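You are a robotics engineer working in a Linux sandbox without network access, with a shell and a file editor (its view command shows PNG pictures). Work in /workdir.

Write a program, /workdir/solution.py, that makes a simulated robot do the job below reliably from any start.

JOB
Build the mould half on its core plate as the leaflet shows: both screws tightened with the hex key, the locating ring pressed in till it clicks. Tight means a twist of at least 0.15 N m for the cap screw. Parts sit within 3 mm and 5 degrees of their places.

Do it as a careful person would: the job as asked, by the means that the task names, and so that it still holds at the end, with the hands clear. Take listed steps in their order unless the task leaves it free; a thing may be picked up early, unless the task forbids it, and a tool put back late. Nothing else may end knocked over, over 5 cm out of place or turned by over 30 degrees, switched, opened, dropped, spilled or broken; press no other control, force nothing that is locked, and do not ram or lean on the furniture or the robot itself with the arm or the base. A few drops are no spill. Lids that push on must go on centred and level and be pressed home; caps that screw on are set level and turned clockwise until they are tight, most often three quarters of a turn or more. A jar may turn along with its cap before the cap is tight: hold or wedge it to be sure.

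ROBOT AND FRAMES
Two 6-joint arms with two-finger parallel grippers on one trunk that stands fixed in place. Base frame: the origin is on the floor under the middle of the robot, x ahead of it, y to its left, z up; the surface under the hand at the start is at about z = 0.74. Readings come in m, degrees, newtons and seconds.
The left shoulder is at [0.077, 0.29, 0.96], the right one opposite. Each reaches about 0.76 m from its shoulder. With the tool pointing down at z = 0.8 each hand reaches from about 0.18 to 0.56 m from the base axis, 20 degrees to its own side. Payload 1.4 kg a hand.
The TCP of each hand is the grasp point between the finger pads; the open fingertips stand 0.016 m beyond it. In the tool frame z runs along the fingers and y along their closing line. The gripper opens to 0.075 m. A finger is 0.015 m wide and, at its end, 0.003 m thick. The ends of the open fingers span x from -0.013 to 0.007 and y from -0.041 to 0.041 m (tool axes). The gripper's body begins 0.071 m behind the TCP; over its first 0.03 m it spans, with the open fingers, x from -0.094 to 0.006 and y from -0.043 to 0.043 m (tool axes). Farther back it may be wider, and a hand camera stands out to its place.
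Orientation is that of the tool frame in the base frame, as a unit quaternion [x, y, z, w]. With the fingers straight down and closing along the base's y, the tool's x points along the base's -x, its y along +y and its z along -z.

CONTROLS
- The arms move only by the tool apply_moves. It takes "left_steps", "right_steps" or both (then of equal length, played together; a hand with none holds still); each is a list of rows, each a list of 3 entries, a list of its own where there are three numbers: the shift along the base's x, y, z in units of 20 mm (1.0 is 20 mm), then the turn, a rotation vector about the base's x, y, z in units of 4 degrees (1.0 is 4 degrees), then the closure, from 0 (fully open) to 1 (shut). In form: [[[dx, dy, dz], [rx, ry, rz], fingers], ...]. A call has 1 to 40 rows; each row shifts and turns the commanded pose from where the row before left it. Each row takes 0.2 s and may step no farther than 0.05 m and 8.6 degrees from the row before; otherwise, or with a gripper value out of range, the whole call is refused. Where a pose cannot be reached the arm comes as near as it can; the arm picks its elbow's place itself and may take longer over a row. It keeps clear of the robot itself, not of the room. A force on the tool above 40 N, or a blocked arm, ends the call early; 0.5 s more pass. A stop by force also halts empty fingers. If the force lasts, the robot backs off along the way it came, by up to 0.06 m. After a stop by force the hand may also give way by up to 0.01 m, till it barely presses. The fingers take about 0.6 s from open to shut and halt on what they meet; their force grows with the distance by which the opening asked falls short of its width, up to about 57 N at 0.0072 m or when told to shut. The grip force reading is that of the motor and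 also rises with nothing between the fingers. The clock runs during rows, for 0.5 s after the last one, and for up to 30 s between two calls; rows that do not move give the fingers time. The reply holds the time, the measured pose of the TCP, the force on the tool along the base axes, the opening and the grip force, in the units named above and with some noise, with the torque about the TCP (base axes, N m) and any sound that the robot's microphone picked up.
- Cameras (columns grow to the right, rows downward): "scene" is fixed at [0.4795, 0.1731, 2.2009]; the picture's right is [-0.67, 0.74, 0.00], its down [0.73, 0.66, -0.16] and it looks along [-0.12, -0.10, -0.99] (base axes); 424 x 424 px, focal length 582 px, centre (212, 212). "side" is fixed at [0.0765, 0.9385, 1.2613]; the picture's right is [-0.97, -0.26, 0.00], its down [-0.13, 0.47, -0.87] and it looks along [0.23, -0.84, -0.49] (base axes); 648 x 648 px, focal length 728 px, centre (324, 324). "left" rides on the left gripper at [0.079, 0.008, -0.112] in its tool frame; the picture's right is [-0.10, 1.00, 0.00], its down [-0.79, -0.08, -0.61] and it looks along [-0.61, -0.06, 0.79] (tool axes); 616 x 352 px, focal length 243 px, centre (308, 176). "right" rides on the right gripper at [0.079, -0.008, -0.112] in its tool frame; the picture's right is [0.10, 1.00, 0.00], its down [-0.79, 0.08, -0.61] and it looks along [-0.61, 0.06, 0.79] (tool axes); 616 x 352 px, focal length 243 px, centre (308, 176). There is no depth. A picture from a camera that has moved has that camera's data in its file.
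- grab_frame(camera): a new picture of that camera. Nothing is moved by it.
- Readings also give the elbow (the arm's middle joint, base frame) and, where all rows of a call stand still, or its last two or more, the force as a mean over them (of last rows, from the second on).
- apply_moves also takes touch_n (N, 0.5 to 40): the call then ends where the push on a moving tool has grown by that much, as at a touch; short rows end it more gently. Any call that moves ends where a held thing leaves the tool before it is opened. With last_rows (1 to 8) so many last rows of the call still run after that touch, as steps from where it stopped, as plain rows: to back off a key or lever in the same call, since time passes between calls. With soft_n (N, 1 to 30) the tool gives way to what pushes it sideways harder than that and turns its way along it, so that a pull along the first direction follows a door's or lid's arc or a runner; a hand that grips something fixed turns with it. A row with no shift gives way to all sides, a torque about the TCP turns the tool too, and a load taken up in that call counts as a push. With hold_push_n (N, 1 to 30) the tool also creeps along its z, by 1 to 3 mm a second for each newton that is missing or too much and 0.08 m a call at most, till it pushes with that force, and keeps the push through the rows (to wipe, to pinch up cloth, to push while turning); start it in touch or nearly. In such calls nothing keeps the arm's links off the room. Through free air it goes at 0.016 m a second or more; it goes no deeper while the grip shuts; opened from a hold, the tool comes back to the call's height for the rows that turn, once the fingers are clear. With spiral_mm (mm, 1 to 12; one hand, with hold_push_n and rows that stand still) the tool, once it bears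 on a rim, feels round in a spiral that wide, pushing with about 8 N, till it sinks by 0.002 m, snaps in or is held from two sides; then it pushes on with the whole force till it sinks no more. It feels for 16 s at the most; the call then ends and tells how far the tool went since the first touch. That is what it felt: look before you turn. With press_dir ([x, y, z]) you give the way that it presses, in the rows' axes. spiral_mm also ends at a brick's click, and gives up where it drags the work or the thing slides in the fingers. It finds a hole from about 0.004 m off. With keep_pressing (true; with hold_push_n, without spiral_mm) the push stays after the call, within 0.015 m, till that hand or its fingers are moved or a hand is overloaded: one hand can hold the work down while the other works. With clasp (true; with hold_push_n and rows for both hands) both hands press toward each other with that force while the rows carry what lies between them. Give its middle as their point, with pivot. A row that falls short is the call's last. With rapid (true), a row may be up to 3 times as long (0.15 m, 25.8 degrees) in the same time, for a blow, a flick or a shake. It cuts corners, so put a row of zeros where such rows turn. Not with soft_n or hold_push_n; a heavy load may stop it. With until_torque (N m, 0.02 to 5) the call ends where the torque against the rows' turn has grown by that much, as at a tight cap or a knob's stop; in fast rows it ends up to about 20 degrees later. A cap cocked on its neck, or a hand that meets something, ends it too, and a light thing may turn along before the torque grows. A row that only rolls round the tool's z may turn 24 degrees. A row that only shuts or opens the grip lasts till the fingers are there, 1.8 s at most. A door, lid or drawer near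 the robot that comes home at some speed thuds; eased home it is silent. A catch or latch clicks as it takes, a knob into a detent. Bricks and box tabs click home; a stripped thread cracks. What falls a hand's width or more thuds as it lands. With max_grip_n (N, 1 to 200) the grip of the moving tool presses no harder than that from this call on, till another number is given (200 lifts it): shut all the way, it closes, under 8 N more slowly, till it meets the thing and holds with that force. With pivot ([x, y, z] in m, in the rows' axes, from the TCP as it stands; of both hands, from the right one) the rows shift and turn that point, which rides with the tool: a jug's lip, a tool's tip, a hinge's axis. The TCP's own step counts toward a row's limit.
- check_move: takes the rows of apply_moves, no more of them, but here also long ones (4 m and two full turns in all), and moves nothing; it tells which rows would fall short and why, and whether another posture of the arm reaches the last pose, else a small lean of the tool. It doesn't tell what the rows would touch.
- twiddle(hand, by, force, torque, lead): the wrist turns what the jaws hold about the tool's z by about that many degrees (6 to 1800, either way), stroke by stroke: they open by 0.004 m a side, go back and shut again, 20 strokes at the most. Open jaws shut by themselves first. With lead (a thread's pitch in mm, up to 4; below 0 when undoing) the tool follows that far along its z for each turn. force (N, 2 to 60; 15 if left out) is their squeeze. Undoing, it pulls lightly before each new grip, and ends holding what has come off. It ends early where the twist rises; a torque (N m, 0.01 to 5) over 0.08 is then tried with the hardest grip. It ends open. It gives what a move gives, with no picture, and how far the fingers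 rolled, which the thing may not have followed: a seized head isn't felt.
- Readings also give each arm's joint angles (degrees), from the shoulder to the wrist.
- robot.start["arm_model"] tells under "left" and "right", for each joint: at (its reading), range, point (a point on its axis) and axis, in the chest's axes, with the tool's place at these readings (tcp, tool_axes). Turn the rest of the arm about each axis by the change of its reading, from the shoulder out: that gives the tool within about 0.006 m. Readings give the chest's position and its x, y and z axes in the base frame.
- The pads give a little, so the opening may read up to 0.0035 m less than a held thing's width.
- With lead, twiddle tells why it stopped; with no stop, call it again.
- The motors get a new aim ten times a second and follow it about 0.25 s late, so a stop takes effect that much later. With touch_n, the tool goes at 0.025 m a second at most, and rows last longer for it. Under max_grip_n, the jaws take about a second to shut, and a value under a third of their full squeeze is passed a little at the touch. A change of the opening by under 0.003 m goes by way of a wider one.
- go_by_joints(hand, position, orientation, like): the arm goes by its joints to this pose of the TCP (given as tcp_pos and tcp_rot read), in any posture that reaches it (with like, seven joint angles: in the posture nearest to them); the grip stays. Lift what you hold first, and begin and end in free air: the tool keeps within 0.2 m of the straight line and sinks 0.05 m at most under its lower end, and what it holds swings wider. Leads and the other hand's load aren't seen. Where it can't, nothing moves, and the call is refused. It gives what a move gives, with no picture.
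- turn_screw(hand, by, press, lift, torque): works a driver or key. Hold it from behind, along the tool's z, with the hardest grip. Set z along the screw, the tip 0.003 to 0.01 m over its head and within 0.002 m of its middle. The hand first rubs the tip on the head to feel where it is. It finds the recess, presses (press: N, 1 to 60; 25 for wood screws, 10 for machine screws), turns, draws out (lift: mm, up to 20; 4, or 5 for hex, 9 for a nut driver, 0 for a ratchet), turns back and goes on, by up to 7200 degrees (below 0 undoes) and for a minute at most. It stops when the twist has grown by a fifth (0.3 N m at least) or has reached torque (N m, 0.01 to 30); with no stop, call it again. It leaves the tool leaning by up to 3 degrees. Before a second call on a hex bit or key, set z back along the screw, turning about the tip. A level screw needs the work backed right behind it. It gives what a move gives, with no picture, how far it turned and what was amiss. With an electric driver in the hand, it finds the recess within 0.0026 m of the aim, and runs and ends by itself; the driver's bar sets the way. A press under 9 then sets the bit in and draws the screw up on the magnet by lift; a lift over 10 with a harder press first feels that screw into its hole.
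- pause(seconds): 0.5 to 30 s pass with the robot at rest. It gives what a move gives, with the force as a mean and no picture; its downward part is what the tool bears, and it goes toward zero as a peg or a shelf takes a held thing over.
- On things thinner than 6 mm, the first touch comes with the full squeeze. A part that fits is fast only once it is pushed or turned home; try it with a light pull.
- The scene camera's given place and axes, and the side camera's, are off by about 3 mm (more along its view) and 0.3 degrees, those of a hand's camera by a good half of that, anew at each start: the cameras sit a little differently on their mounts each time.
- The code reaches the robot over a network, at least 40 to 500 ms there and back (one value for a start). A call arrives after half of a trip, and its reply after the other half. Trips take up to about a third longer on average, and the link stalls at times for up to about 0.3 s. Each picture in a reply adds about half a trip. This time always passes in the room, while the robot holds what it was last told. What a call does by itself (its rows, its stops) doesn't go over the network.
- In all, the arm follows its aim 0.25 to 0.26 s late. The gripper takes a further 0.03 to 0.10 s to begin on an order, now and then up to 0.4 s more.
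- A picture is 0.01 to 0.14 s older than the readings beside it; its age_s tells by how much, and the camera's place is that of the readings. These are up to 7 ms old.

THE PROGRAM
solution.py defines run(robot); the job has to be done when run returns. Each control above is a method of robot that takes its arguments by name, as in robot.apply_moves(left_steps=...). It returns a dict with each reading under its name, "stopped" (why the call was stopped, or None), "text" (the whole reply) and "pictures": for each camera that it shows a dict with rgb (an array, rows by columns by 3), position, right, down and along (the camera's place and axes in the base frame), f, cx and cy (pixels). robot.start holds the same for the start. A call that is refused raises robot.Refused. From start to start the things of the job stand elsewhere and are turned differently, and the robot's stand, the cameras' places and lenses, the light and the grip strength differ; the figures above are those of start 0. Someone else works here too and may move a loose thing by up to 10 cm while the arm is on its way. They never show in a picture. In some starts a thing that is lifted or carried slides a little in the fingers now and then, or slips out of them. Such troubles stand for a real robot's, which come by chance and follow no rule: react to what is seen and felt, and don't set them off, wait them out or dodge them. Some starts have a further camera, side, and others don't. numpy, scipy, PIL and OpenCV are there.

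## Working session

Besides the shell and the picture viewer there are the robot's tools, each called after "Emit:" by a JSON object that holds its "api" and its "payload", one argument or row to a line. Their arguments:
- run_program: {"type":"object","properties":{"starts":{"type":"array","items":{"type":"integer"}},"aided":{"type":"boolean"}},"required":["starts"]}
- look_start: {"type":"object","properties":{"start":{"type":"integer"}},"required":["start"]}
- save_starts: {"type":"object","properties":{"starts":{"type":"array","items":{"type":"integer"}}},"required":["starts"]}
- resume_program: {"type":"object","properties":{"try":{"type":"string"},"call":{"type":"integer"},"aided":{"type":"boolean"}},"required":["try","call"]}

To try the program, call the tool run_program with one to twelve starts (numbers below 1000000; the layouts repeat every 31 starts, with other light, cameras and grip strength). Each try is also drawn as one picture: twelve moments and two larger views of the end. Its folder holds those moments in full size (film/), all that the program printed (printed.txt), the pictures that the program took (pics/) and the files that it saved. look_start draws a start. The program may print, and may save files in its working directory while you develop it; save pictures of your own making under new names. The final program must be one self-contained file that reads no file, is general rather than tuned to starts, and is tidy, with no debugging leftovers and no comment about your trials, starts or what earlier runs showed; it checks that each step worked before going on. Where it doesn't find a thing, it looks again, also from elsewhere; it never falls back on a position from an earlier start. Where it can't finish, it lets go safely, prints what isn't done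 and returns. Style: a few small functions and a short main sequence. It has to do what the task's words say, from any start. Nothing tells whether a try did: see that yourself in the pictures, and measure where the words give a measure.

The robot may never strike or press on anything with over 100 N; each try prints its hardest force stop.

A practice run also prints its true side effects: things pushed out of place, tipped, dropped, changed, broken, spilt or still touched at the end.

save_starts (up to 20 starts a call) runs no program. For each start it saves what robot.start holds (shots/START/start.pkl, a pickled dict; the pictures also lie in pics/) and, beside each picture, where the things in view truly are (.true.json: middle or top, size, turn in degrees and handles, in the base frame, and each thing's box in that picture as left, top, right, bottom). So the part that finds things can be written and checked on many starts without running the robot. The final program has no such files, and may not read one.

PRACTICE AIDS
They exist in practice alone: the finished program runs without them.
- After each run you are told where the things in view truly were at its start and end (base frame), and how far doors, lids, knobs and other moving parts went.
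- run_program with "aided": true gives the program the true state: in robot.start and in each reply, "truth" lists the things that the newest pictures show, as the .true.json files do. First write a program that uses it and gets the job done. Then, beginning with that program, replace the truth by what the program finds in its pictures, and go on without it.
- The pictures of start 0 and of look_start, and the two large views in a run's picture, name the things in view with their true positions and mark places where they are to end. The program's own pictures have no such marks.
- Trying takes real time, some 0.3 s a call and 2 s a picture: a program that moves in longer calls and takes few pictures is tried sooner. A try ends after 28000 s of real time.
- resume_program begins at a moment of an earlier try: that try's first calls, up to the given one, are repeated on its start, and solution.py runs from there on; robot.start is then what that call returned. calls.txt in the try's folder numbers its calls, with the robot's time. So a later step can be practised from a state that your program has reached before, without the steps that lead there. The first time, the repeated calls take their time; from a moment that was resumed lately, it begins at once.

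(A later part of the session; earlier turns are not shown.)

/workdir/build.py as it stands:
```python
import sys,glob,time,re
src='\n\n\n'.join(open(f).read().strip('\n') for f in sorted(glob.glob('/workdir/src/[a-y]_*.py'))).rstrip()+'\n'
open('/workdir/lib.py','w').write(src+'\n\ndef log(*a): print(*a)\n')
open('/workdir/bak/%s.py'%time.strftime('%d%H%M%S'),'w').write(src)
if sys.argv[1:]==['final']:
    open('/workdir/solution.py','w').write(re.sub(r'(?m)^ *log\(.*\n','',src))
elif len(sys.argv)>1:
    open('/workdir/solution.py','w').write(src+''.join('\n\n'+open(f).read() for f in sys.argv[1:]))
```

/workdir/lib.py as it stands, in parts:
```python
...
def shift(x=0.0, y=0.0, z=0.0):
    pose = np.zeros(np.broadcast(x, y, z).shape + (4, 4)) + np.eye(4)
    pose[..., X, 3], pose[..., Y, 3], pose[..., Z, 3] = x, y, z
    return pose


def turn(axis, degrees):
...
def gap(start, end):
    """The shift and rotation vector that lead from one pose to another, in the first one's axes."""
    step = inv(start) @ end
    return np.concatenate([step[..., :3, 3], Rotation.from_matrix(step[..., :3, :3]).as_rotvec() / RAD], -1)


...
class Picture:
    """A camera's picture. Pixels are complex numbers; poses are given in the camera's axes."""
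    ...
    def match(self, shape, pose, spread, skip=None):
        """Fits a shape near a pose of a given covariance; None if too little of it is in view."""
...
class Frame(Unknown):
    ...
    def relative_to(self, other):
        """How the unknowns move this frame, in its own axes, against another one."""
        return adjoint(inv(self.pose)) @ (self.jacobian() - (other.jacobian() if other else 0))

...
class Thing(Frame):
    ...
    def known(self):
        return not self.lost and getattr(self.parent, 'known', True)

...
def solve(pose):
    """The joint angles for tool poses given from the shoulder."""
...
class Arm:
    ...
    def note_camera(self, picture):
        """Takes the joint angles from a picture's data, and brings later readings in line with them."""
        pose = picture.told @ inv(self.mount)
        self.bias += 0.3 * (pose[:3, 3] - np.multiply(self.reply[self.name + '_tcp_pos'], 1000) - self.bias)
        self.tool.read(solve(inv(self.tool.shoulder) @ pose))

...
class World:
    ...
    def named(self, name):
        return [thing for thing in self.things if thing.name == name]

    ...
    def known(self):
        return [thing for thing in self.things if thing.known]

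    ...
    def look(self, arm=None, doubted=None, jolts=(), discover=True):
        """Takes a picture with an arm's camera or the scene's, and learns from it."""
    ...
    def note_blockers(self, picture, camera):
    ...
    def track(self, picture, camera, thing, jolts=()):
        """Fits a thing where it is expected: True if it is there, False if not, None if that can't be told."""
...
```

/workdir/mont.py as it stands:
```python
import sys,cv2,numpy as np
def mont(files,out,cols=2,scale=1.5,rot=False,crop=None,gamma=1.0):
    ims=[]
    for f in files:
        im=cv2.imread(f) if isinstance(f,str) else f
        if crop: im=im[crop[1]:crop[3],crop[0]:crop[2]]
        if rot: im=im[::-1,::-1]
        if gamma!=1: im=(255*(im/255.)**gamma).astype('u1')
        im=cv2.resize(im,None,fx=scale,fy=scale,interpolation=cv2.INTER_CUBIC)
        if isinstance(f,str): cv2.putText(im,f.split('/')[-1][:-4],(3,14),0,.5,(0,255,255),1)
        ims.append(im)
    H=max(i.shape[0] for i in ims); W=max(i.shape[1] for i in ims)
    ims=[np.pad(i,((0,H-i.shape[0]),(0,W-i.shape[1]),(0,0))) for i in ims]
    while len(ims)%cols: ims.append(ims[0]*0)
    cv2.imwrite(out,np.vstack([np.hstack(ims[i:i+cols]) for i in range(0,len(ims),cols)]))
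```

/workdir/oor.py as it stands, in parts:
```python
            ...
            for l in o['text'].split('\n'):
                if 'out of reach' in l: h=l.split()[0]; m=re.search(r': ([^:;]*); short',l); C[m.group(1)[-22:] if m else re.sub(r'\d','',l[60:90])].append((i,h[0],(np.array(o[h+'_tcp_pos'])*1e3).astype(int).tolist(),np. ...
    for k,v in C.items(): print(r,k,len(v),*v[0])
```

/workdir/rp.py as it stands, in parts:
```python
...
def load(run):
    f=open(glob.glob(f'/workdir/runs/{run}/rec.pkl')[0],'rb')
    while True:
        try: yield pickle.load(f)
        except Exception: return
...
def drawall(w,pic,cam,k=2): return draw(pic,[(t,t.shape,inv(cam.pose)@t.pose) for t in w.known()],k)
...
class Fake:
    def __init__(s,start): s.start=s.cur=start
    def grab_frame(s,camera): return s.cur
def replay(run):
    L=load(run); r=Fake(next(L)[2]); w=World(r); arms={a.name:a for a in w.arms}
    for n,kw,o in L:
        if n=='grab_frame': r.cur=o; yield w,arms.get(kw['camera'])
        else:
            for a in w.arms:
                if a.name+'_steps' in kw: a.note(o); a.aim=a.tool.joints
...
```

```bash
cd /workdir && cp final_031.py solution.py; sed -n 1,70p runs/032_start170/out.txt | cut -c1-160; ls runs/032_start170/pics | grep png | head -32 | tr '\n' ' '; cat smoke.py; cat sm.sh; grep -n RANDOM src/a_geometry.py
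```

```text
[0] === STEP 1 get_bearings  t=0
[1]   found leaflet  [ 715.27 -103.52  738.  ] 1.0 None
[1]   found core plate  [464.81 -85.54 740.  ] 1.0 [0.85 1.   0.17]
[1]   found rack  [ 477.88 -276.3   740.  ] 1.0 [0.59 1.   1.78]
[1]   found clamp plate  [342.31 -90.82 740.  ] 1.0 [0.89 1.   0.88]
[1]   found pin retainer  [603.76  -7.15 740.  ] 1.0 [0.69 1.   0.29]
[1]   found support plate  [442.55 155.76 740.  ] 1.0 [0.7  1.   0.01]
[1]   found spacer block  [585.44 241.26 740.  ] 1.0 [0.85 1.   0.28]
[1]   found spacer block  [686.6 194.4 740. ] 1.0 [0.83 1.   0.36]
[1]   found locating ring  [ 363.67 -382.61  740.  ] 1.0 [0.99 1.   0.25]
[1]   found core insert  [ 332.83 -231.62  740.  ] 1.0 [0.98 1.   0.01]
[1]   found core insert  [ 389.54 -276.99  740.  ] 1.0 [0.95 1.   0.14]
[1]   found core insert  [ 552.43 -143.26  740.  ] 1.0 [0.92 1.   0.09]
[1]   found core insert  [ 513.27 -210.67  740.  ] 1.0 [0.91 1.   0.  ]
[1]   found return spring  [492.81 338.47 740.  ] 1.0 [0.65 1.   0.04]
[4]   found ejector plate  [413.02 466.11 740.  ] 1.0 [0.84 1.   0.22]
[8]   jolt rack [-0.7  -6.8  -1.02  0.01  0.12 -0.24] [0.45 0.88]
[18]   found return spring  [565.17  92.42 740.  ] 1.0 [0.94 1.   0.02]
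[31]   jolt core insert [ 3.03 -7.22 -2.9   0.   -0.02  0.45] [0.08 0.88]
[31]   jolt core insert [ 2.02 -6.87 -6.7  -0.01 -0.01 -0.18] [0.09 0.85]
[31]   LOST core plate [ 0.12  0.88 11.63]
[31]   LOST pin retainer [0.06 1.   0.1 ]
[31]   LOST support plate [0.32 1.   4.39]
[31]   found core plate  [454.7  -92.46 739.96] 1.0 [0.56 0.84 8.25]
[31]   found support plate  [434.74 143.07 739.98] 1.0 [0.71 1.   7.97]
[33]   BEWILDERED 4
[33]   jolt clamp plate [-2.47  6.51  0.75  0.1  -0.09 -0.83] [0.18 0.74]
[35]   BEWILDERED 4
[35]   jolt rack [ 1.49 -8.15  0.25 -0.04 -0.03 -0.25] [0.34 0.64]
[35]   found pin retainer  [596.87 -15.15 739.98] 1.0 [0.76 1.   5.23]
[35] === STEP 2 install core insert t=74
[35] plan core insert right tilt 10 x 0 w 22 price 5.9 take 1.7 use 4.1 
[37]   jolt core insert [ 2.58 -5.64 -1.77  0.02  0.01 -0.8 ] [0.17 0.8 ]
[37]   jolt locating ring [ 4.65 -7.63 -0.36 -0.03  0.01 -1.68] [0.23 0.93]
[37]   jolt core insert [-6.87  0.25  0.28  0.   -0.03 -0.25] [0.14 0.85]
[37]   confirm True [0.85 1.   1.91] [-6.77  0.31 -0.    0.   -0.01 -0.31]
[42]   width 20.6 [ 0.08 -1.27 -0.97 -0.24  0.17 -0.02]
[44]   hold True [0.8  0.72 3.06] [ 1.12  0.15 -0.08  0.42 -1.09  0.  ]
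[46]   jolt support plate [-7.68  0.25 -0.57  0.04 -0.08 -0.43] [0.55 0.85]
[46]   hold True [0.53 0.74 0.6 ] [ 0.07 -0.03 -0.02 -0.1  -0.12 -0.  ]
[48]   hold True [0.52 0.62 0.14] [-0.    0.01 -0.03  0.01 -0.02 -0.  ]
[50]   hold True [0.48 0.6  0.04] [ 0.02 -0.   -0.01 -0.01 -0.06 -0.  ]
[51]   sink to 16 [-0.78  0.43 14.71  0.31  0.19 -0.06]
[52]   sink to 10 [-0.95  0.86 13.79  0.3   0.18 -0.06]
[53]   wiggled [ 1.1   0.83 10.45  0.01 -0.21  0.07]
[57]   left True [0.77 0.41 1.23] [ 0.03  0.18  0.1  -0.25 -0.04  0.01]
[57] === STEP 3 install core insert t=113
[57] plan core insert right tilt 10 x 0 w 22 price 4.4 take 0.5 use 3.9 
[63]   width 20.4 [-0.69  1.92 -0.2   0.06  0.04  0.15]
[65]   hold True [0.75 0.7  2.81] [ 0.95 -0.18  0.13 -0.37 -1.03 -0.  ]
[67]   jolt core insert [ 0.12 -0.29 -2.04 -0.4  -0.02 -0.01] [0.2  0.62]
[67]   hold True [0.62 0.69 2.72] [ 0.04 -0.28 -1.95 -0.41 -0.02 -0.01]
[72]   sink to 16 [-0.79  0.46 16.48  0.15 -0.13 -0.12]
[73]   sink to 8 [-0.39 -0.36 11.15 -0.08 -0.35 -0.13]
[74]   sink to 7 [-0.54 -0.19  8.03  0.   -0.27 -0.12]
[78]   left True [0.86 0.52 3.  ] [-0.01  0.07  0.14 -0.09 -0.24 -0.  ]
[78] === STEP 4 install core insert t=148
[78] plan core insert right tilt 30 x 0 w 22 price 5.9 take 1.3 use 4.6 
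[80]   jolt return spring [-2.9   0.72 -1.44  0.    0.   -0.83] [0.42 0.76]
[85]   width 20.6 [ 1.   -1.17  0.14 -0.15 -0.37  0.02]
[87]   hold True [0.76 0.76 5.48] [ 0.77  0.17  0.15  0.6  -0.72  0.  ]
[91]   hold True [0.47 0.58 1.12] [ 0.05  0.07 -0.13  0.16  0.04 -0.  ]
[93]   hold True [0.52 0.61 0.57] [-0.   -0.03 -0.09 -0.01  0.06 -0.  ]
[94]   sink to 16 [-1.11  1.1  15.35  0.13  0.01 -0.38]
[95]   sink to 10 [-1.34  1.34 14.5   0.29  0.01 -0.33]
[96]   wiggled [ 0.86  0.55  9.96  0.03 -0.31  0.05]
[100]   left True [0.8  0.49 2.89] [-0.01  0.01  0.18  0.06 -0.33 -0.  ]
[100] === STEP 5 install core insert t=188
[100] plan core insert right tilt 20 x 0 w 22 price 4.9 take 0.9 use 4.0 
Traceback (most recent call last):
000_left.png 000_right.png 000_scene.png 000_side.png 001_scene.png 005_scene.png 008_left.png 010_left.png 013_left.png 015_left.png 018_left.png 020_left.png 023_left.png 027_right.png 029_right.png 032_right.png 034_right.png 037_right.png 039_right.png 042_right.png 044_right.png 047_right.png 049_right.png 055_right.png 058_right.png 060_right.png 063_right.png 071_right.png 074_right.png 076_right.png 081_right.png 084_right.png """kinematic smoke test: perfect arm, no pictures"""
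from tw import *
import traceback
class Refused(Exception): pass
class Kin:
    Refused=Refused
    def __init__(s,w):
        s.w=w; s.start=w.robot.start; s.o=dict(s.start); s.P={a.name:a.tool.shoulder@links(a.aim)[-1] for a in w.arms}; s.t=s.n=s.pics=s.turns=0; s.worst=0; s.low=9999
    def apply_moves(s,**kw):
        s.n+=1; s.o['stopped']=None; s.o['text']=''; s.o['heard']='click'
        for a in s.w.arms:
            rows=kw.get(a.name+'_steps')
            if rows:
                assert len(rows)<=40; P=s.P[a.name]; s.t+=.5+.2*len(rows)
                for d,r,c in rows:
                    if norm(d)*20>50 or norm(r)*4>8.6: raise Refused('row too long %.0f %.1f %s'%(norm(d)*20,norm(r)*4,[f.name for f in traceback.extract_stack()[-5:-1]]))
                    P[:3,3]+=np.multiply(d,20); P[:3,:3]=Rotation.from_rotvec(np.multiply(r,4*RAD)).as_matrix()@P[:3,:3]
                    q=solve(inv(a.tool.shoulder)@P); over=np.maximum(JOINT_LOW+(0,0,2,0,0,0)-q,q-JOINT_HIGH)
                    if over.max()>s.worst: s.worst=over.max(); s.where=(over.argmax(),[f.name for f in traceback.extract_stack()[-6:-2]])
                s.o[a.name+'_tcp_pos']=P[:3,3]/1e3; s.o[a.name+'_tcp_rot']=Rotation.from_matrix(P[:3,:3]).as_quat()
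                s.o[a.name+'_gripper_width']=(G[0].width-1 if c==1 else (1-c)*75)/1e3
        if 'until_torque' in kw:
            s.turns+=1
            if s.turns%6==5: s.o['stopped']='torque'; s.o['left_moment']=s.o['right_moment']=[0,0,.5]
            else: s.o['left_moment']=s.o['right_moment']=[0,0,0]
        s.o['time']=s.t
        return dict(s.o)
G=[None]; _take=lib.take
def take(arm,thing,grip,*a): G[0]=grip; return _take(arm,thing,grip,*a)
_dn=lib.shove
def dn(w,p):
    if not _dn(w,p): return False
    d=[l for l in L if l[0]=='shove'][-1][4]; p.local=shift(*d*(1-13/norm(d)))@p.local; p.lost=False; return True
lib.shove=dn
lib.is_in=lambda *a:True
lib.land=lambda arm,foot: arm.follow(arm.straight(foot@inv(arm.held.local),3))
lib.take=take; L=[]; lib.log=lambda *a:L.append(a)
for n in map(int,sys.argv[1:]) if sys.argv[1:] else range(31):
    w=truthworld(n); w.spots=np.array(w.spots); L.clear()
    for t in w.missing():
        if t is not w.leaflet: t.put(None,table_stops(w,t,w.terrain(),t.rests(False))[0],np.eye(6)); t.lost=False
    w.robot=r=Kin(w)
    def look(arm=None,*a,**k):
        r.pics+=1
        for t in w.things: t.seen=True; t.lost=t.lost and t is w.leaflet; t.match=Match(np.zeros(6),None,1,1,0)
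    w.look=look; lib.World=lambda r:w; t0=time.time()
    import io,contextlib; b=io.StringIO()
    with contextlib.redirect_stdout(b): run(r)
    print(n,[x[:50] for x in dict.fromkeys(b.getvalue().split('\n')) if x and 'is built' not in x],'calls',r.n+r.pics,'relays',sum('RELAY' in str(l[-1]) for l in L),[l[3] if l[0]=='stroke' else l[2][0]+l[3].replace(' ','')[4:] for l in L if l[0]=='stroke' or l[:2]==('plan','hex key')],[l[:4] for l in L if l[0] in('  route','  PRICE','shove')][:3],r.worst>1 and (round(r.worst),r.where),flush=True)
    if os.environ.get('V'):
        for l in L:
            if l[0] in ('plan','shove','  route','  PRICE'): print(*l)
python build.py; (python smoke.py $(seq 0 15) > /tmp/s1 2>&1 & python smoke.py $(seq 16 30) > /tmp/s2 2>&1; wait); cat /tmp/s1 /tmp/s2 | grep -v "^[0-9]* \[\] calls.*\] \[\] False" | cut -c1-200 | head -30; cat /tmp/s1 /tmp/s2 | wc -l
21:RANDOM = np.random.default_rng(0)
148:        self.body = RANDOM.dirichlet(np.full(len(self.solids[0]), 2 / len(self.solids[0])), 150) @ self.solids[0]
```

```bash
cd /workdir && python build.py && cat > t23.py <<'E'
from rp import *
ims=[]
for i,(w,arm) in enumerate(replay(sys.argv[1])):
    if i==1:
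        for t in w.known(): t.lost=bool(t.match and t.match.share<.85 and not t.parent)
    p=w.look(arm)
    if arm:
        print(i,arm.name,'q',arm.tool.joints.round(),'off',arm.tool.offset.value,'sd',np.sqrt(np.diag(w.belief.cov)[arm.tool.offset.slots]),'base',gap(arm.tool.shoulder,arm.tool.base.pose))
        print('    ',[(t.name[:7],t.seen,*np.round(t.match[2:],2)) for t in w.known() if t.match and t.seen is not None and not t.parent])
        if arm.name=='right': ims.append(drawall(w,p,arm.camera))
    if len(ims)==6: break
mont(ims,'v/a.png',2,.65)
E
python t23.py 032_start170 | grep -v found | cut -c1-330
```

```text
2 left q [-44.  28.  85.  37.   1.  -0.] off [ 1.24 -0.1   0.45  1.26  2.63 -0.57] sd [0.57 0.64 0.76 0.61 0.54 0.58] base [ 3.91  5.52 -0.4  -0.07 -0.66  0.01]
     [('core pl', True, 0.83, 0.96, 5.87), ('clamp p', True, 0.96, 0.47, 6.6), ('pin ret', True, 0.97, 1.0, 1.13), ('core in', True, 0.91, 1.0, 0.12), ('core in', True, 0.9, 1.0, 0.26), ('core in', True, 0.83, 1.0, 0.44), ('core in', True, 0.64, 0.6, 0.63), ('return ', True, 0.94, 1.0, 0.62)]
  jolt rack [-0.72 -6.82 -1.    0.01  0.12 -0.24] [0.45 0.88]
3 left q [-68.  51.  52.  67. -46. -79.] off [ 0.53  0.52  0.05  1.28  2.68 -1.65] sd [0.31 0.53 0.57 0.51 0.24 0.27] base [ 6.4  10.86 -0.54  0.05 -1.41  0.  ]
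     [('core pl', True, 0.82, 1.0, 7.71), ('rack', True, 0.88, 0.68, 4.49), ('support', True, 0.87, 1.0, 3.94), ('core in', True, 0.65, 0.83, 0.55), ('core in', True, 0.89, 1.0, 0.18)]
4 left q [-24.  49.  57.  62.  42.  78.] off [ 0.44  0.51  0.1   1.3   2.6  -1.64] sd [0.25 0.46 0.53 0.48 0.08 0.15] base [ 6.68 10.88 -0.66 -0.09 -1.41  0.  ]
     [('core pl', True, 0.89, 0.93, 4.16), ('clamp p', True, 0.86, 0.92, 1.35), ('core in', True, 0.89, 1.0, 2.11), ('core in', True, 0.82, 0.92, 0.96)]
5 left q [-46.  -4. 127.  10.  -3.  -0.] off [ 0.43  0.5   0.28  1.19  2.6  -1.63] sd [0.25 0.41 0.44 0.36 0.07 0.15] base [ 6.91 10.82 -0.46 -0.13 -1.44  0.  ]
     [('core pl', True, 0.81, 0.99, 0.7), ('clamp p', True, 0.92, 0.61, 2.25), ('return ', True, 0.92, 1.0, 0.14)]
6 left q [-68.  11. 107.  29. -36. -43.] off [ 0.44  0.51  0.3   1.16  2.63 -1.66] sd [0.24 0.37 0.41 0.34 0.07 0.14] base [ 6.82 10.91 -0.46 -0.1  -1.45  0.  ]
     [('core pl', True, 0.81, 1.0, 1.29), ('clamp p', True, 0.93, 0.3, 1.37), ('support', True, 0.95, 0.27, 0.85), ('core in', True, 0.84, 1.0, 1.49), ('core in', True, 0.88, 1.0, 0.77)]
7 left q [-24.  10. 110.  26.  31.  42.] off [ 0.44  0.53  0.37  1.06  2.64 -1.68] sd [0.24 0.34 0.39 0.33 0.06 0.13] base [ 6.74 10.89  0.11 -0.1  -1.48  0.  ]
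     [('core pl', True, 0.83, 0.95, 1.11), ('clamp p', True, 0.89, 0.86, 3.3), ('pin ret', True, 0.96, 0.83, 1.05)]
8 left q [-42.  27.  76.  62.  -2.   0.] off [ 0.5   0.37  0.2   1.32  2.67 -1.73] sd [0.23 0.32 0.37 0.29 0.06 0.13] base [ 6.83 10.73 -1.61 -0.12 -1.54  0.  ]
     [('core pl', True, 0.85, 0.91, 1.43), ('clamp p', True, 0.81, 1.0, 3.76), ('support', True, 0.89, 0.43, 6.58), ('spacer ', True, 0.89, 0.79, 1.0), ('return ', True, 0.93, 1.0, 0.88)]
9 right q [28. 19. 96. 49. -0. -0.] off [-0.73 -0.2   0.04 -5.68 -0.31  2.08] sd [0.37 0.65 0.71 0.59 0.43 0.39] base [-26.16   9.07  -1.12  -0.29  -1.22  -0.01]
     [('core pl', True, 0.81, 1.0, 9.11), ('rack', True, 0.87, 0.26, 4.3), ('clamp p', True, 0.78, 0.27, 13.32), ('pin ret', True, 0.89, 1.0, 1.53), ('core in', True, 0.66, 1.0, 0.19), ('core in', True, 0.8, 1.0, 1.27)]
10 right q [  16.   57.   43.   87.  -29. -107.] off [-0.23  0.03 -1.29 -4.8   0.59  2.45] sd [0.27 0.56 0.46 0.43 0.28 0.24] base [-29.4    6.44  -2.82   0.11  -0.6   -0.  ]
     [('core pl', True, 0.79, 0.87, 14.48), ('clamp p', True, 0.87, 0.9, 1.78), ('pin ret', True, 0.92, 0.78, 3.17), ('core in', True, 0.77, 0.57, 5.48), ('return ', True, 0.82, 1.0, 0.59)]
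11 right q [36. 53. 50. 86. 29. 97.] off [-0.28 -0.19 -0.97 -5.12  0.33  2.59] sd [0.23 0.47 0.42 0.41 0.13 0.15] base [-28.63   5.98  -1.8   -0.03  -0.74  -0.  ]
     [('core pl', True, 0.83, 0.8, 9.84), ('rack', True, 0.67, 0.39, 0.92), ('clamp p', True, 0.88, 0.4, 2.91), ('pin ret', True, 0.97, 0.95, 2.92), ('core in', True, 0.88, 1.0, 0.58), ('core in', True, 0.89, 1.0, 0.42), ('core in', True, 0.85, 1.0, 1.31), ('core in', True, 0.59, 0.38, 0.19)]
12 right q [ 53.  -6. 127.  35.  34.  44.] off [-0.3  -0.54 -0.88 -5.05  0.3   2.59] sd [0.22 0.34 0.4  0.37 0.11 0.13] base [-28.08   5.84  -2.35  -0.16  -0.52  -0.  ]
     [('core pl', True, 0.8, 1.0, 3.34), ('rack', True, 0.89, 0.9, 2.92), ('clamp p', True, 0.99, 0.17, 0.96), ('support', True, 0.8, 1.0, 0.53), ('core in', True, 0.88, 0.78, 1.23)]
13 right q [ -4.  -1. 122.  40. -39. -56.] off [-0.21 -0.51 -0.98 -4.84  0.42  2.58] sd [0.21 0.27 0.38 0.36 0.07 0.12] base [-27.67   5.69  -3.53  -0.01  -0.54  -0.  ]
     [('core pl', True, 0.82, 0.94, 0.85), ('clamp p', True, 0.83, 0.62, 0.69), ('core in', True, 0.79, 1.0, 1.42), ('core in', True, 0.83, 0.57, 0.62)]
  jolt core insert [ 3.05 -7.28 -2.89  0.   -0.02  0.38] [0.08 0.87]
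  jolt core insert [ 2.08 -6.91 -6.74 -0.01 -0.01  0.2 ] [0.09 0.85]
  LOST core plate [ 0.12  0.91 13.83]
  LOST pin retainer [0.06 1.   0.1 ]
  LOST support plate [0.32 1.   4.42]
14 right q [26. 55. 34. 88. -1. -5.] off [-0.26 -0.31 -0.74 -5.14  0.42  2.57] sd [0.21 0.26 0.35 0.3  0.07 0.11] base [-27.77   5.94  -2.29   0.03  -0.55  -0.  ]
     [('core pl', True, 0.56, 0.84, 9.48), ('rack', True, 0.37, 0.16, 8.08), ('support', True, 0.63, 1.0, 8.02), ('core in', True, 0.85, 1.0, 6.88), ('core in', True, 0.87, 1.0, 3.59)]
```

View /workdir/v/a.png

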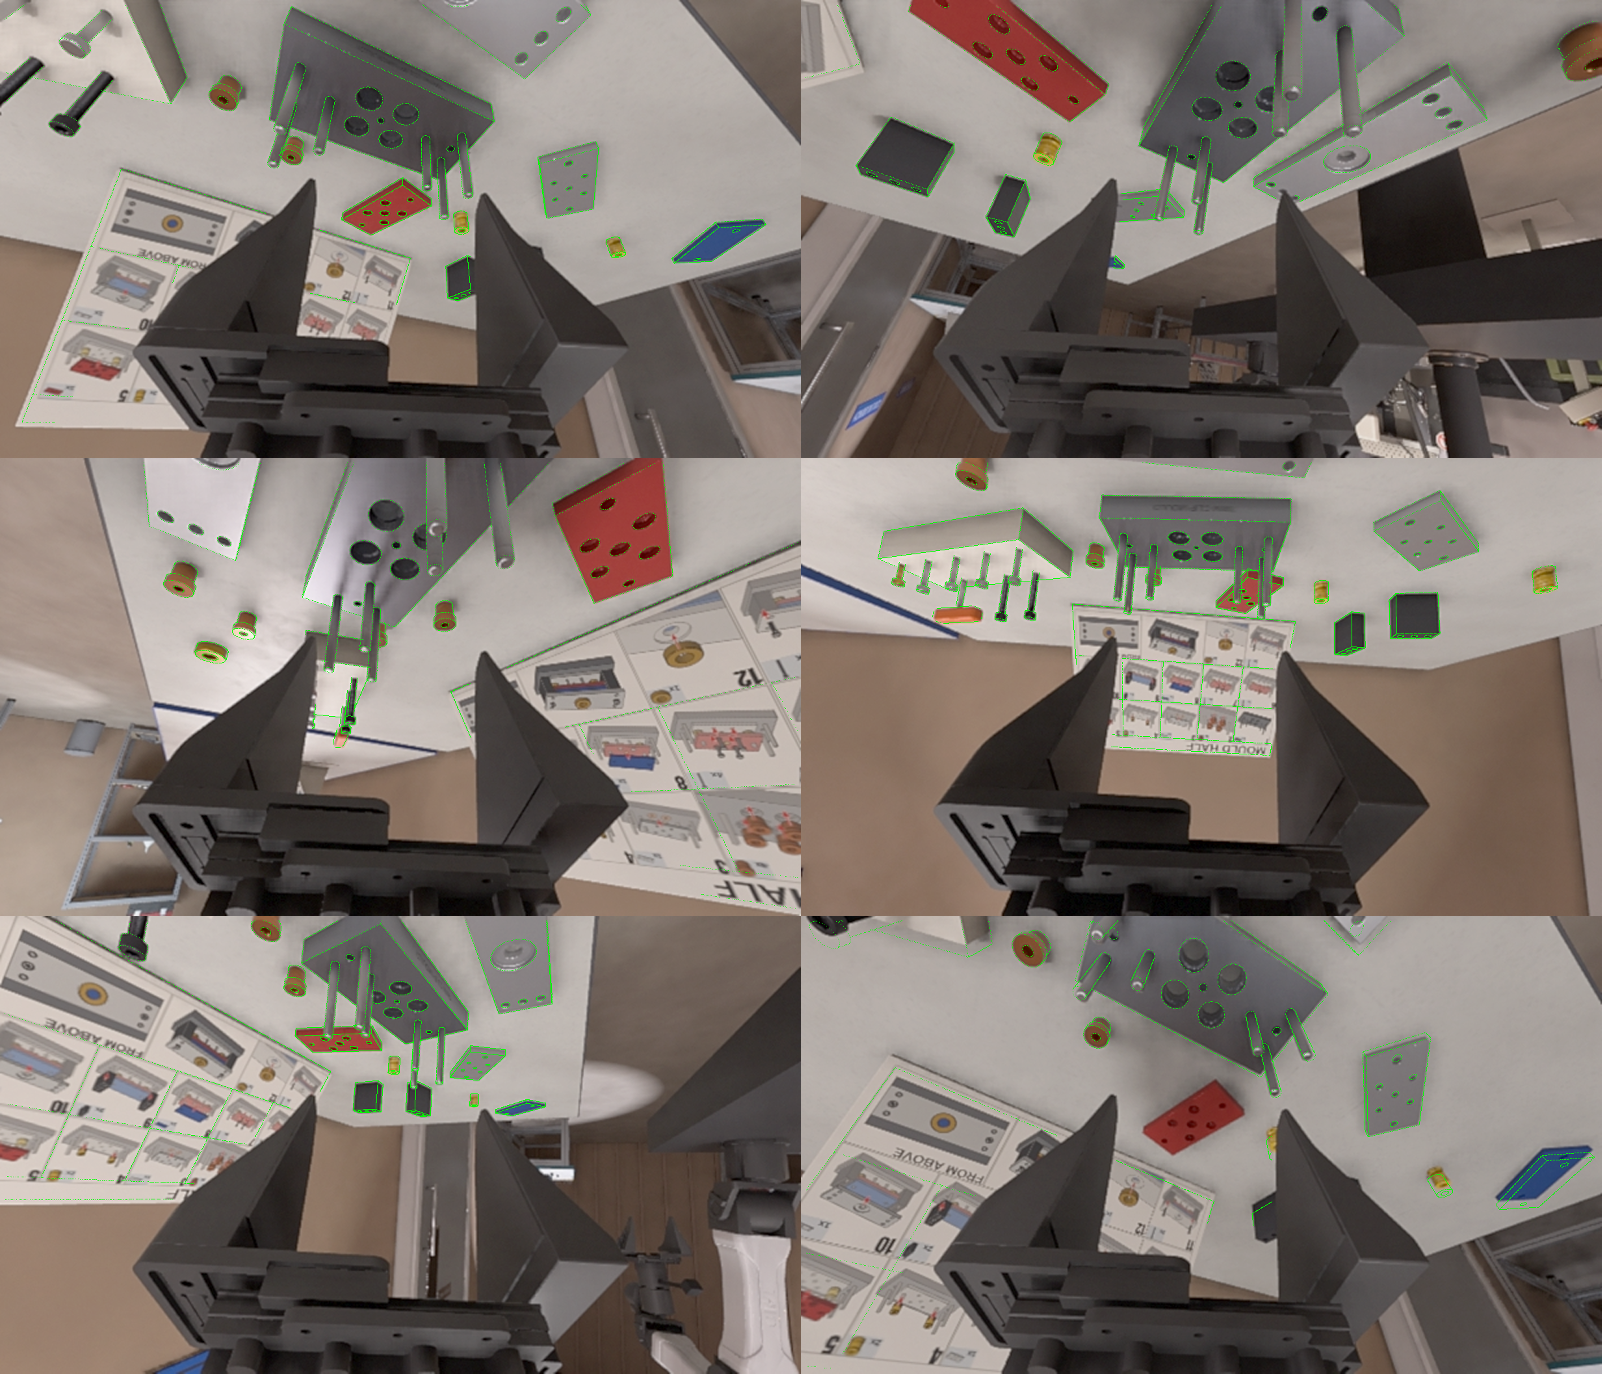

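```bash
cd /workdir && cat > t24.py <<'E'
from rp import *
def P(o,s):
    p=shift(*np.multiply(o[s+'_tcp_pos'],1000)); p[:3,:3]=Rotation.from_quat(o[s+'_tcp_rot']).as_matrix(); return p
last=None
for i,(n,kw,o) in enumerate(load(sys.argv[1])):
    if n=='apply_moves':
        last=o; s=[k for k in kw if k.endswith('steps')][0][:-6]
        if 18<i<38: print(i,s,len(kw[s+'_steps']),'t',o['time'],o[s+'_joint angles'],o['stopped'],o['text'][:160].replace('\n',' | '), np.array([norm(r[0])*20 for r in kw[s+'_steps'][-5:]]),np.array([norm(r[1])*4 for r in kw[s+'_steps'][-5:]]))
    elif n=='grab_frame' and kw['camera']!='scene':
        s=kw['camera']; side=1 if s=='left' else -1; d=o['pictures'][s]; p=Picture(d)
        mount=shift(79.1,8*side,-112.4)@turn(Z,90+5.6*side)@turn(X,-37.73)
        print(i,'   pic',s,d.get('age_s'),o.get('time'),gap(P(last,s),p.told@inv(mount)),[k for k in o if k!='pictures'][:4])
    if i>45: break
E
python t24.py 032_start170 | cut -c1-330
```

```text
6    pic left 0.029 None [ 0.49 -0.24 -0.5   0.04 -0.   -0.07] ['stopped', 'text', 'taken', 'truth']
8    pic left 0.029 None [-0.04  0.29 -0.51  0.04  0.03 -0.06] ['stopped', 'text', 'taken', 'truth']
10    pic left 0.039 None [-0.17 -0.95 -0.37 -0.06 -0.02  0.02] ['stopped', 'text', 'taken', 'truth']
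12    pic left 0.027 None [ 0.38 -0.43 -0.76 -0.03 -0.03 -0.03] ['stopped', 'text', 'taken', 'truth']
14    pic left 0.022 None [ 0.29  0.22 -0.51 -0.02 -0.   -0.06] ['stopped', 'text', 'taken', 'truth']
16    pic left 0.034 None [-0.12 -0.69 -0.79  0.   -0.04  0.01] ['stopped', 'text', 'taken', 'truth']
18    pic left 0.029 None [ 0.39 -0.17 -0.41  0.05 -0.07  0.01] ['stopped', 'text', 'taken', 'truth']
19 left 19 t 41.2 [-74.8, 0.1, 0.0, 96.8, 72.9, 89.9, -0.1] None time: 41.2 | left_tcp_pos: [0.1312, 0.5604, 1.0095] | left_tcp_rot: [-0.604, 0.792, 0.053, 0.07] | left_ft_force: [0.5, 2.7, 1.1] | left_moment: [-0.07, -0.03, -0.04] | l [40.41 39.22 38.02 29.56 14.5 ] [7.43 7.43 7.43 5.95 2.97]
20 right 27 t 47.2 [27.9, 19.4, 0.0, 96.6, 48.9, 89.7, 0.0] None time: 47.2 | left_tcp_pos: [0.1303, 0.5605, 1.0093] | left_tcp_rot: [-0.606, 0.791, 0.052, 0.07] | left_ft_force: [0.6, 0.8, 0.1] | left_moment: [-0.01, 0.0, -0.02] | lef [1.04 0.8  0.56 0.22 0.  ] [1.15 0.89 0.62 0.24 0.  ]
21    pic right 0.034 None [-0.   -1.28 -0.73 -0.02  0.03 -0.05] ['stopped', 'text', 'taken', 'truth']
22 right 17 t 51.4 [16.0, 57.1, 0.0, 43.1, 87.1, 60.9, -106.7] None time: 51.4 | left_tcp_pos: [0.1302, 0.5605, 1.0093] | left_tcp_rot: [-0.606, 0.791, 0.052, 0.07] | left_ft_force: [-0.4, -0.2, 0.9] | left_mean force: [0.21, 0.94, 0.71 [9.19 8.64 6.65 0.   0.  ] [7.16 7.17 2.15 0.   0.  ]
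23    pic right 0.04 None [ 0.88  0.7  -1.66 -0.04 -0.07 -0.05] ['stopped', 'text', 'taken', 'truth']
24 right 29 t 58.0 [36.4, 53.6, 0.0, 49.4, 86.4, 118.8, 96.9] None time: 58.0 | left_tcp_pos: [0.1301, 0.5604, 1.0093] | left_tcp_rot: [-0.606, 0.791, 0.052, 0.07] | left_ft_force: [0.9, 0.3, 0.0] | left_moment: [0.04, 0.03, -0.04] | lef [5.71 5.95 4.95 4.01 0.  ] [7.45 7.45 5.96 1.55 0.  ]
25    pic right 0.028 None [-1.85 -0.3  -0.16  0.09  0.04  0.03] ['stopped', 'text', 'taken', 'truth']
26 right 12 t 61.1 [53.7, -5.8, 0.0, 126.8, 35.4, 124.2, 43.9] None time: 61.1 | left_tcp_pos: [0.1301, 0.5603, 1.0092] | left_tcp_rot: [-0.606, 0.791, 0.052, 0.07] | left_ft_force: [1.0, 0.6, 0.7] | left_moment: [-0.03, -0.01, 0.0] | lef [20.21 20.6  16.79  8.5   0.  ] [6.65 6.58 5.21 2.59 0.  ]
27    pic right 0.041 None [-1.21 -1.5  -0.19 -0.01 -0.1   0.  ] ['stopped', 'text', 'taken', 'truth']
28 right 14 t 64.7 [-3.8, -1.1, 0.0, 122.0, 40.0, 50.8, -55.3] None time: 64.7 | left_tcp_pos: [0.1301, 0.5603, 1.0092] | left_tcp_rot: [-0.606, 0.791, 0.052, 0.07] | left_ft_force: [0.8, 0.7, 0.7] | left_moment: [-0.01, -0.03, -0.02] | l [15.   15.96 13.66  7.18  0.  ] [6.48 6.75 5.64 2.91 0.  ]
29    pic right 0.042 None [ 0.15 -0.78 -1.34 -0.02 -0.01 -0.02] ['stopped', 'text', 'taken', 'truth']
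30 right 14 t 68.2 [26.0, 54.9, 0.0, 35.1, 88.0, 88.9, -4.8] None time: 68.2 | left_tcp_pos: [0.13, 0.5603, 1.0092] | left_tcp_rot: [-0.606, 0.79, 0.052, 0.07] | left_ft_force: [-0.8, 0.9, 0.9] | left_mean force: [0.08, 0.48, 0.43] | le [18.32 17.78  7.81  0.    0.  ] [4.61 4.51 1.83 0.   0.  ]
31    pic right 0.033 None [ 0.44 -1.11 -1.05 -0.06 -0.01 -0.  ] ['stopped', 'text', 'taken', 'truth']
32 right 8 t 71.2 [37.2, 32.3, 0.0, 73.4, 70.3, 88.4, -5.4] None time: 71.2 | left_tcp_pos: [0.13, 0.5602, 1.0092] | left_tcp_rot: [-0.606, 0.79, 0.052, 0.07] | left_ft_force: [0.4, 0.0, 0.5] | left_moment: [0.03, -0.03, -0.02] | left_ [21.07 21.58 17.7   9.01  0.  ] [2.45 2.45 1.96 0.98 0.  ]
33    pic right 0.03 None [ 0.37 -1.4  -1.31  0.06 -0.06 -0.03] ['stopped', 'text', 'taken', 'truth']
34 right 9 t 74.1 [5.0, 33.5, 0.0, 65.2, 69.6, 89.6, -3.6] None time: 74.1 | left_tcp_pos: [0.1299, 0.5602, 1.0092] | left_tcp_rot: [-0.606, 0.79, 0.052, 0.07] | left_ft_force: [-0.5, 0.6, 0.0] | left_moment: [-0.01, -0.02, 0.01] | le [36.92 36.92 29.54 14.78  0.  ] [5.45 5.39 4.27 2.12 0.  ]
35    pic right 0.041 None [-0.68 -1.13 -1.02 -0.03  0.05 -0.07] ['stopped', 'text', 'taken', 'truth']
36 right 10 t 77.4 [11.6, 17.7, 0.0, 118.8, 38.5, 89.1, -2.5] None time: 77.4 | left_tcp_pos: [0.1299, 0.5602, 1.0092] | left_tcp_rot: [-0.606, 0.79, 0.052, 0.07] | left_ft_force: [-0.3, -0.1, 0.4] | left_moment: [-0.02, 0.01, -0.04] | l [30.49 29.97 28.51 14.28  0.  ] [1.55 1.32 0.   0.   0.  ]
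37    pic right 0.027 None [-0.16 -1.57 -0.87 -0.03  0.02 -0.01] ['stopped', 'text', 'taken', 'truth']
39    pic right 0.044 None [-0.27 -1.45 -0.9  -0.02  0.03 -0.02] ['stopped', 'text', 'taken', 'truth']
44    pic right 0.022 None [-0.21 -2.   -0.59  0.04 -0.01 -0.03] ['stopped', 'text', 'taken', 'truth']
46    pic right 0.04 None [ 0.96 -1.09 -1.04 -0.02  0.08  0.04] ['stopped', 'text', 'taken', 'truth']
```

```bash
cd /workdir && cat > t25.py <<'E'
from rp import *
lib.log=lambda *a:None
for i,(w,arm) in enumerate(replay(sys.argv[1])):
    if i==1:
        for t in w.known(): t.lost=bool(t.match and t.match.share<.85 and not t.parent)
    if i in (13,14):
        p=Picture(w.robot.cur['pictures']['right']); q0=arm.tool.joints.copy(); arm.note_camera(p); print('q reply',q0,'q pic',arm.tool.joints)
        before=arm.camera.pose.copy(); l=arm.camera.local.copy()
        print('fingers',w.track(p,arm.camera,arm.fingers),np.array(arm.fingers.match[2:]),gap(l,arm.camera.local),gap(before,arm.camera.pose))
        w.note_blockers(p,arm.camera)
        for t in (w.core,w.named('pin retainer')[0],w.named('support plate')[0]):
            J=t.relative_to(arm.camera); S=J@w.belief.cov@J.T; Jq=J[:,arm.tool.offset.slots]
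            pose=inv(arm.camera.pose)@t.pose
            m=p.match(t.shape,pose,S+Jq@Jq.T*2**2+np.eye(6)*.01,t)
            print(t.name,np.array(m[2:]),m.step,'sd',np.sqrt(np.diag(S)),'dq',np.linalg.solve(Jq,m.step))
        print('torques',arm.tool.torques,'sag',arm.tool.sag.value)
        if i==14: break
    w.look(arm)
    if arm and arm.name=='right': print(i,arm.tool.joints.round(),arm.tool.torques,arm.tool.play.value)
E
python t25.py 032_start170 | cut -c1-330
```

```text
9 [28. 19. 96. 49. -0. -0.] [ 0.    8.24  5.38  0.37  0.   -0.  ] [-0.02 -0.    0.   -0.    0.    0.  ]
10 [  16.   57.   43.   87.  -29. -107.] [ 0.   12.15  4.93 -0.18  0.23  0.  ] [ 0.07 -0.14  0.3  -0.1   0.01 -0.01]
11 [36. 53. 50. 86. 29. 97.] [ 0.   11.8   4.9  -0.23 -0.23 -0.  ] [-0.09 -0.11  0.09 -0.19 -0.02 -0.01]
12 [ 53.  -6. 127.  35.  34.  44.] [ 0.    4.55  5.45  0.55 -0.25 -0.  ] [-0.11  0.01  0.01  0.02 -0.01  0.  ]
q reply [ -3.95  -0.94 121.59  40.41 -39.25 -55.5 ] q pic [ -4.    -0.97 121.61  40.48 -39.29 -55.59]
fingers True [0.74 1.   0.83] [ 0.01  0.03  0.02  0.01 -0.01  0.01] [-0.   -0.    0.03 -0.    0.    0.  ]
core plate [0.82 0.94 0.04] [ 0.51 -0.05  0.94  0.13  0.05  0.03] sd [1.21 0.77 0.85 0.15 0.14 0.15] dq [ 0.2   0.15 -0.05 -0.12  0.15  0.23]
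pin retainer [0.77 0.93 0.7 ] [ 2.05  3.34 -0.35 -0.48 -0.24  0.25] sd [1.23 1.24 1.15 0.13 0.17 0.16] dq [-0.96 -0.5   0.9   0.08 -0.76 -0.55]
support plate [0.71 1.   0.03] [ 0.27 -0.21  0.81 -0.2  -0.11  0.02] sd [0.66 1.55 1.15 0.18 0.12 0.16] dq [-0.03  0.29 -0.18  0.13 -0.02 -0.01]
torques [0.   5.19 5.34 0.43 0.29 0.  ] sag [0.   0.07 0.07 0.27 0.49 0.3 ]
13 [ -4.  -1. 122.  40. -39. -56.] [0.   5.19 5.34 0.43 0.29 0.  ] [ 0.04  0.01  0.   -0.02  0.    0.01]
q reply [25.89 55.29 34.33 88.45 -1.04 -4.94] q pic [25.88 55.22 34.41 88.43 -1.1  -4.95]
fingers True [0.75 1.   0.34] [ 0.01  0.03 -0.    0.01 -0.01  0.  ] [ 0.01  0.02 -0.    0.01 -0.   -0.  ]
core plate [0.82 0.85 0.22] [ 3.09 -9.17 -5.58 -1.49 -0.55  0.16] sd [1.07 1.01 0.43 0.11 0.09 0.14] dq [-0.04 -0.51 -0.38 -0.71  0.04  0.13]
pin retainer [0.81 1.   1.17] [ -5.72  -4.05 -14.2   -1.72   0.46  -0.41] sd [1.22 1.24 0.62 0.11 0.11 0.15] dq [-0.93 -1.03 -0.37 -0.09 -1.11 -1.2 ]
support plate [0.8  1.   0.24] [-8.9   5.36 -7.95  0.72  1.43  0.04] sd [0.95 1.43 0.63 0.11 0.11 0.16] dq [-0.08 -0.29 -0.69 -0.62 -0.08 -0.02]
torques [ 0.   12.08  5.02  0.05  0.01  0.  ] sag [0.   0.06 0.06 0.28 0.5  0.3 ]
```

```bash
cd /workdir && grep -c BEWILD runs/0[12]*/out.txt | grep -v ':0'; grep BEWILD runs/02[2-9]*/out.txt | head -20; python - <<'E'
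from rp import *
for i,(n,kw,o) in enumerate(load('032_start170')):
    if i in (22,24,28,30,32): print(i,[l for l in o['text'].split('\n') if l.startswith('right') or not l.startswith('left')])
E
```

```text
runs/014_start28/out.txt:1
runs/015_start12/out.txt:3
runs/015_start25/out.txt:3
runs/016_start76/out.txt:2
runs/016_start77/out.txt:2
runs/019_start105/out.txt:2
22 ['time: 51.4', 'right_tcp_pos: [0.5047, -0.1268, 0.879]', 'right_tcp_rot: [0.84, -0.478, -0.22, -0.134]', 'right_ft_force: [3.3, 0.8, 0.8]', 'right_mean force: [3.04, 1.21, 1.15]', 'right_moment: [-0.01, -0.03, -0.01]', 'right_gripper_width: 0.0751', 'right_finger_force: 0.1', 'right_joint angles: [16.0, 57.1, 0.0, 43.1, 87.1, 60.9, -106.7]', 'right_elbow: [0.2909, -0.233, 1.1067]', "right joints allow a turn about the tool's z of: [0.0, -10.0]", 'chest position: [0.0001, -0.0, 0.9598]', 'chest axes: [[1.0, 0.0, 0.0], [0.0, 1.0, 0.0], [0.0, 0.0, 1.0]]']
24 ['time: 58.0', 'right_tcp_pos: [0.4475, -0.0666, 0.8812]', 'right_tcp_rot: [0.468, 0.844, -0.171, 0.196]', 'right_ft_force: [-0.2, -0.9, -0.1]', 'right_moment: [0.0, -0.03, -0.01]', 'right_gripper_width: 0.0751', 'right_finger_force: 0.0', 'right_joint angles: [36.4, 53.6, 0.0, 49.4, 86.4, 118.8, 96.9]', 'right_elbow: [0.245, -0.1627, 1.1167]', "right joints allow a turn about the tool's z of: [20.0, 0.0]", 'chest position: [0.0001, -0.0, 0.9598]', 'chest axes: [[1.0, 0.0, 0.0], [0.0, 1.0, 0.0], [0.0, 0.0, 1.0]]']
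28 ['time: 64.7', 'right_tcp_pos: [0.3707, -0.2433, 0.9282]', 'right_tcp_rot: [-0.454, 0.813, 0.211, 0.299]', 'right_ft_force: [-1.1, 0.2, 0.1]', 'right_moment: [-0.02, -0.05, -0.06]', 'right_gripper_width: 0.0751', 'right_finger_force: 0.1', 'right_joint angles: [-3.8, -1.1, 0.0, 122.0, 40.0, 50.8, -55.3]', 'right_elbow: [0.0757, -0.2998, 1.2219]', "right joints allow a turn about the tool's z of: [190.0, -60.0]", 'chest position: [0.0001, -0.0, 0.9598]', 'chest axes: [[1.0, 0.0, 0.0], [0.0, 1.0, 0.0], [0.0, 0.0, 1.0]]']
30 ['time: 68.2', 'right_tcp_pos: [0.4609, -0.1049, 0.9296]', 'right_tcp_rot: [-0.266, 0.964, 0.012, 0.015]', 'right_ft_force: [4.4, 1.5, 2.1]', 'right_mean force: [5.46, 2.38, 1.93]', 'right_moment: [-0.03, 0.02, 0.01]', 'right_gripper_width: 0.0751', 'right_finger_force: 0.1', 'right_joint angles: [26.0, 54.9, 0.0, 35.1, 88.0, 88.9, -4.8]', 'right_elbow: [0.2741, -0.1969, 1.1128]', "right joints allow a turn about the tool's z of: [0.0, -110.0]", 'chest position: [0.0001, -0.0, 0.9598]', 'chest axes: [[1.0, 0.0, 0.0], [0.0, 1.0, 0.0], [0.0, 0.0, 1.0]]']
32 ['time: 71.2', 'right_tcp_pos: [0.3675, -0.0664, 0.9315]', 'right_tcp_rot: [-0.363, 0.931, 0.023, 0.029]', 'right_ft_force: [-2.2, -2.2, -2.2]', 'right_moment: [0.04, -0.06, 0.0]', 'right_gripper_width: 0.0751', 'right_finger_force: 0.1', 'right_joint angles: [37.2, 32.3, 0.0, 73.4, 70.3, 88.4, -5.4]', 'right_elbow: [0.1895, -0.2048, 1.1839]', "right joints allow a turn about the tool's z of: [130.0, -110.0]", 'chest position: [0.0001, -0.0, 0.9598]', 'chest axes: [[1.0, 0.0, 0.0], [0.0, 1.0, 0.0], [0.0, 0.0, 1.0]]']
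```

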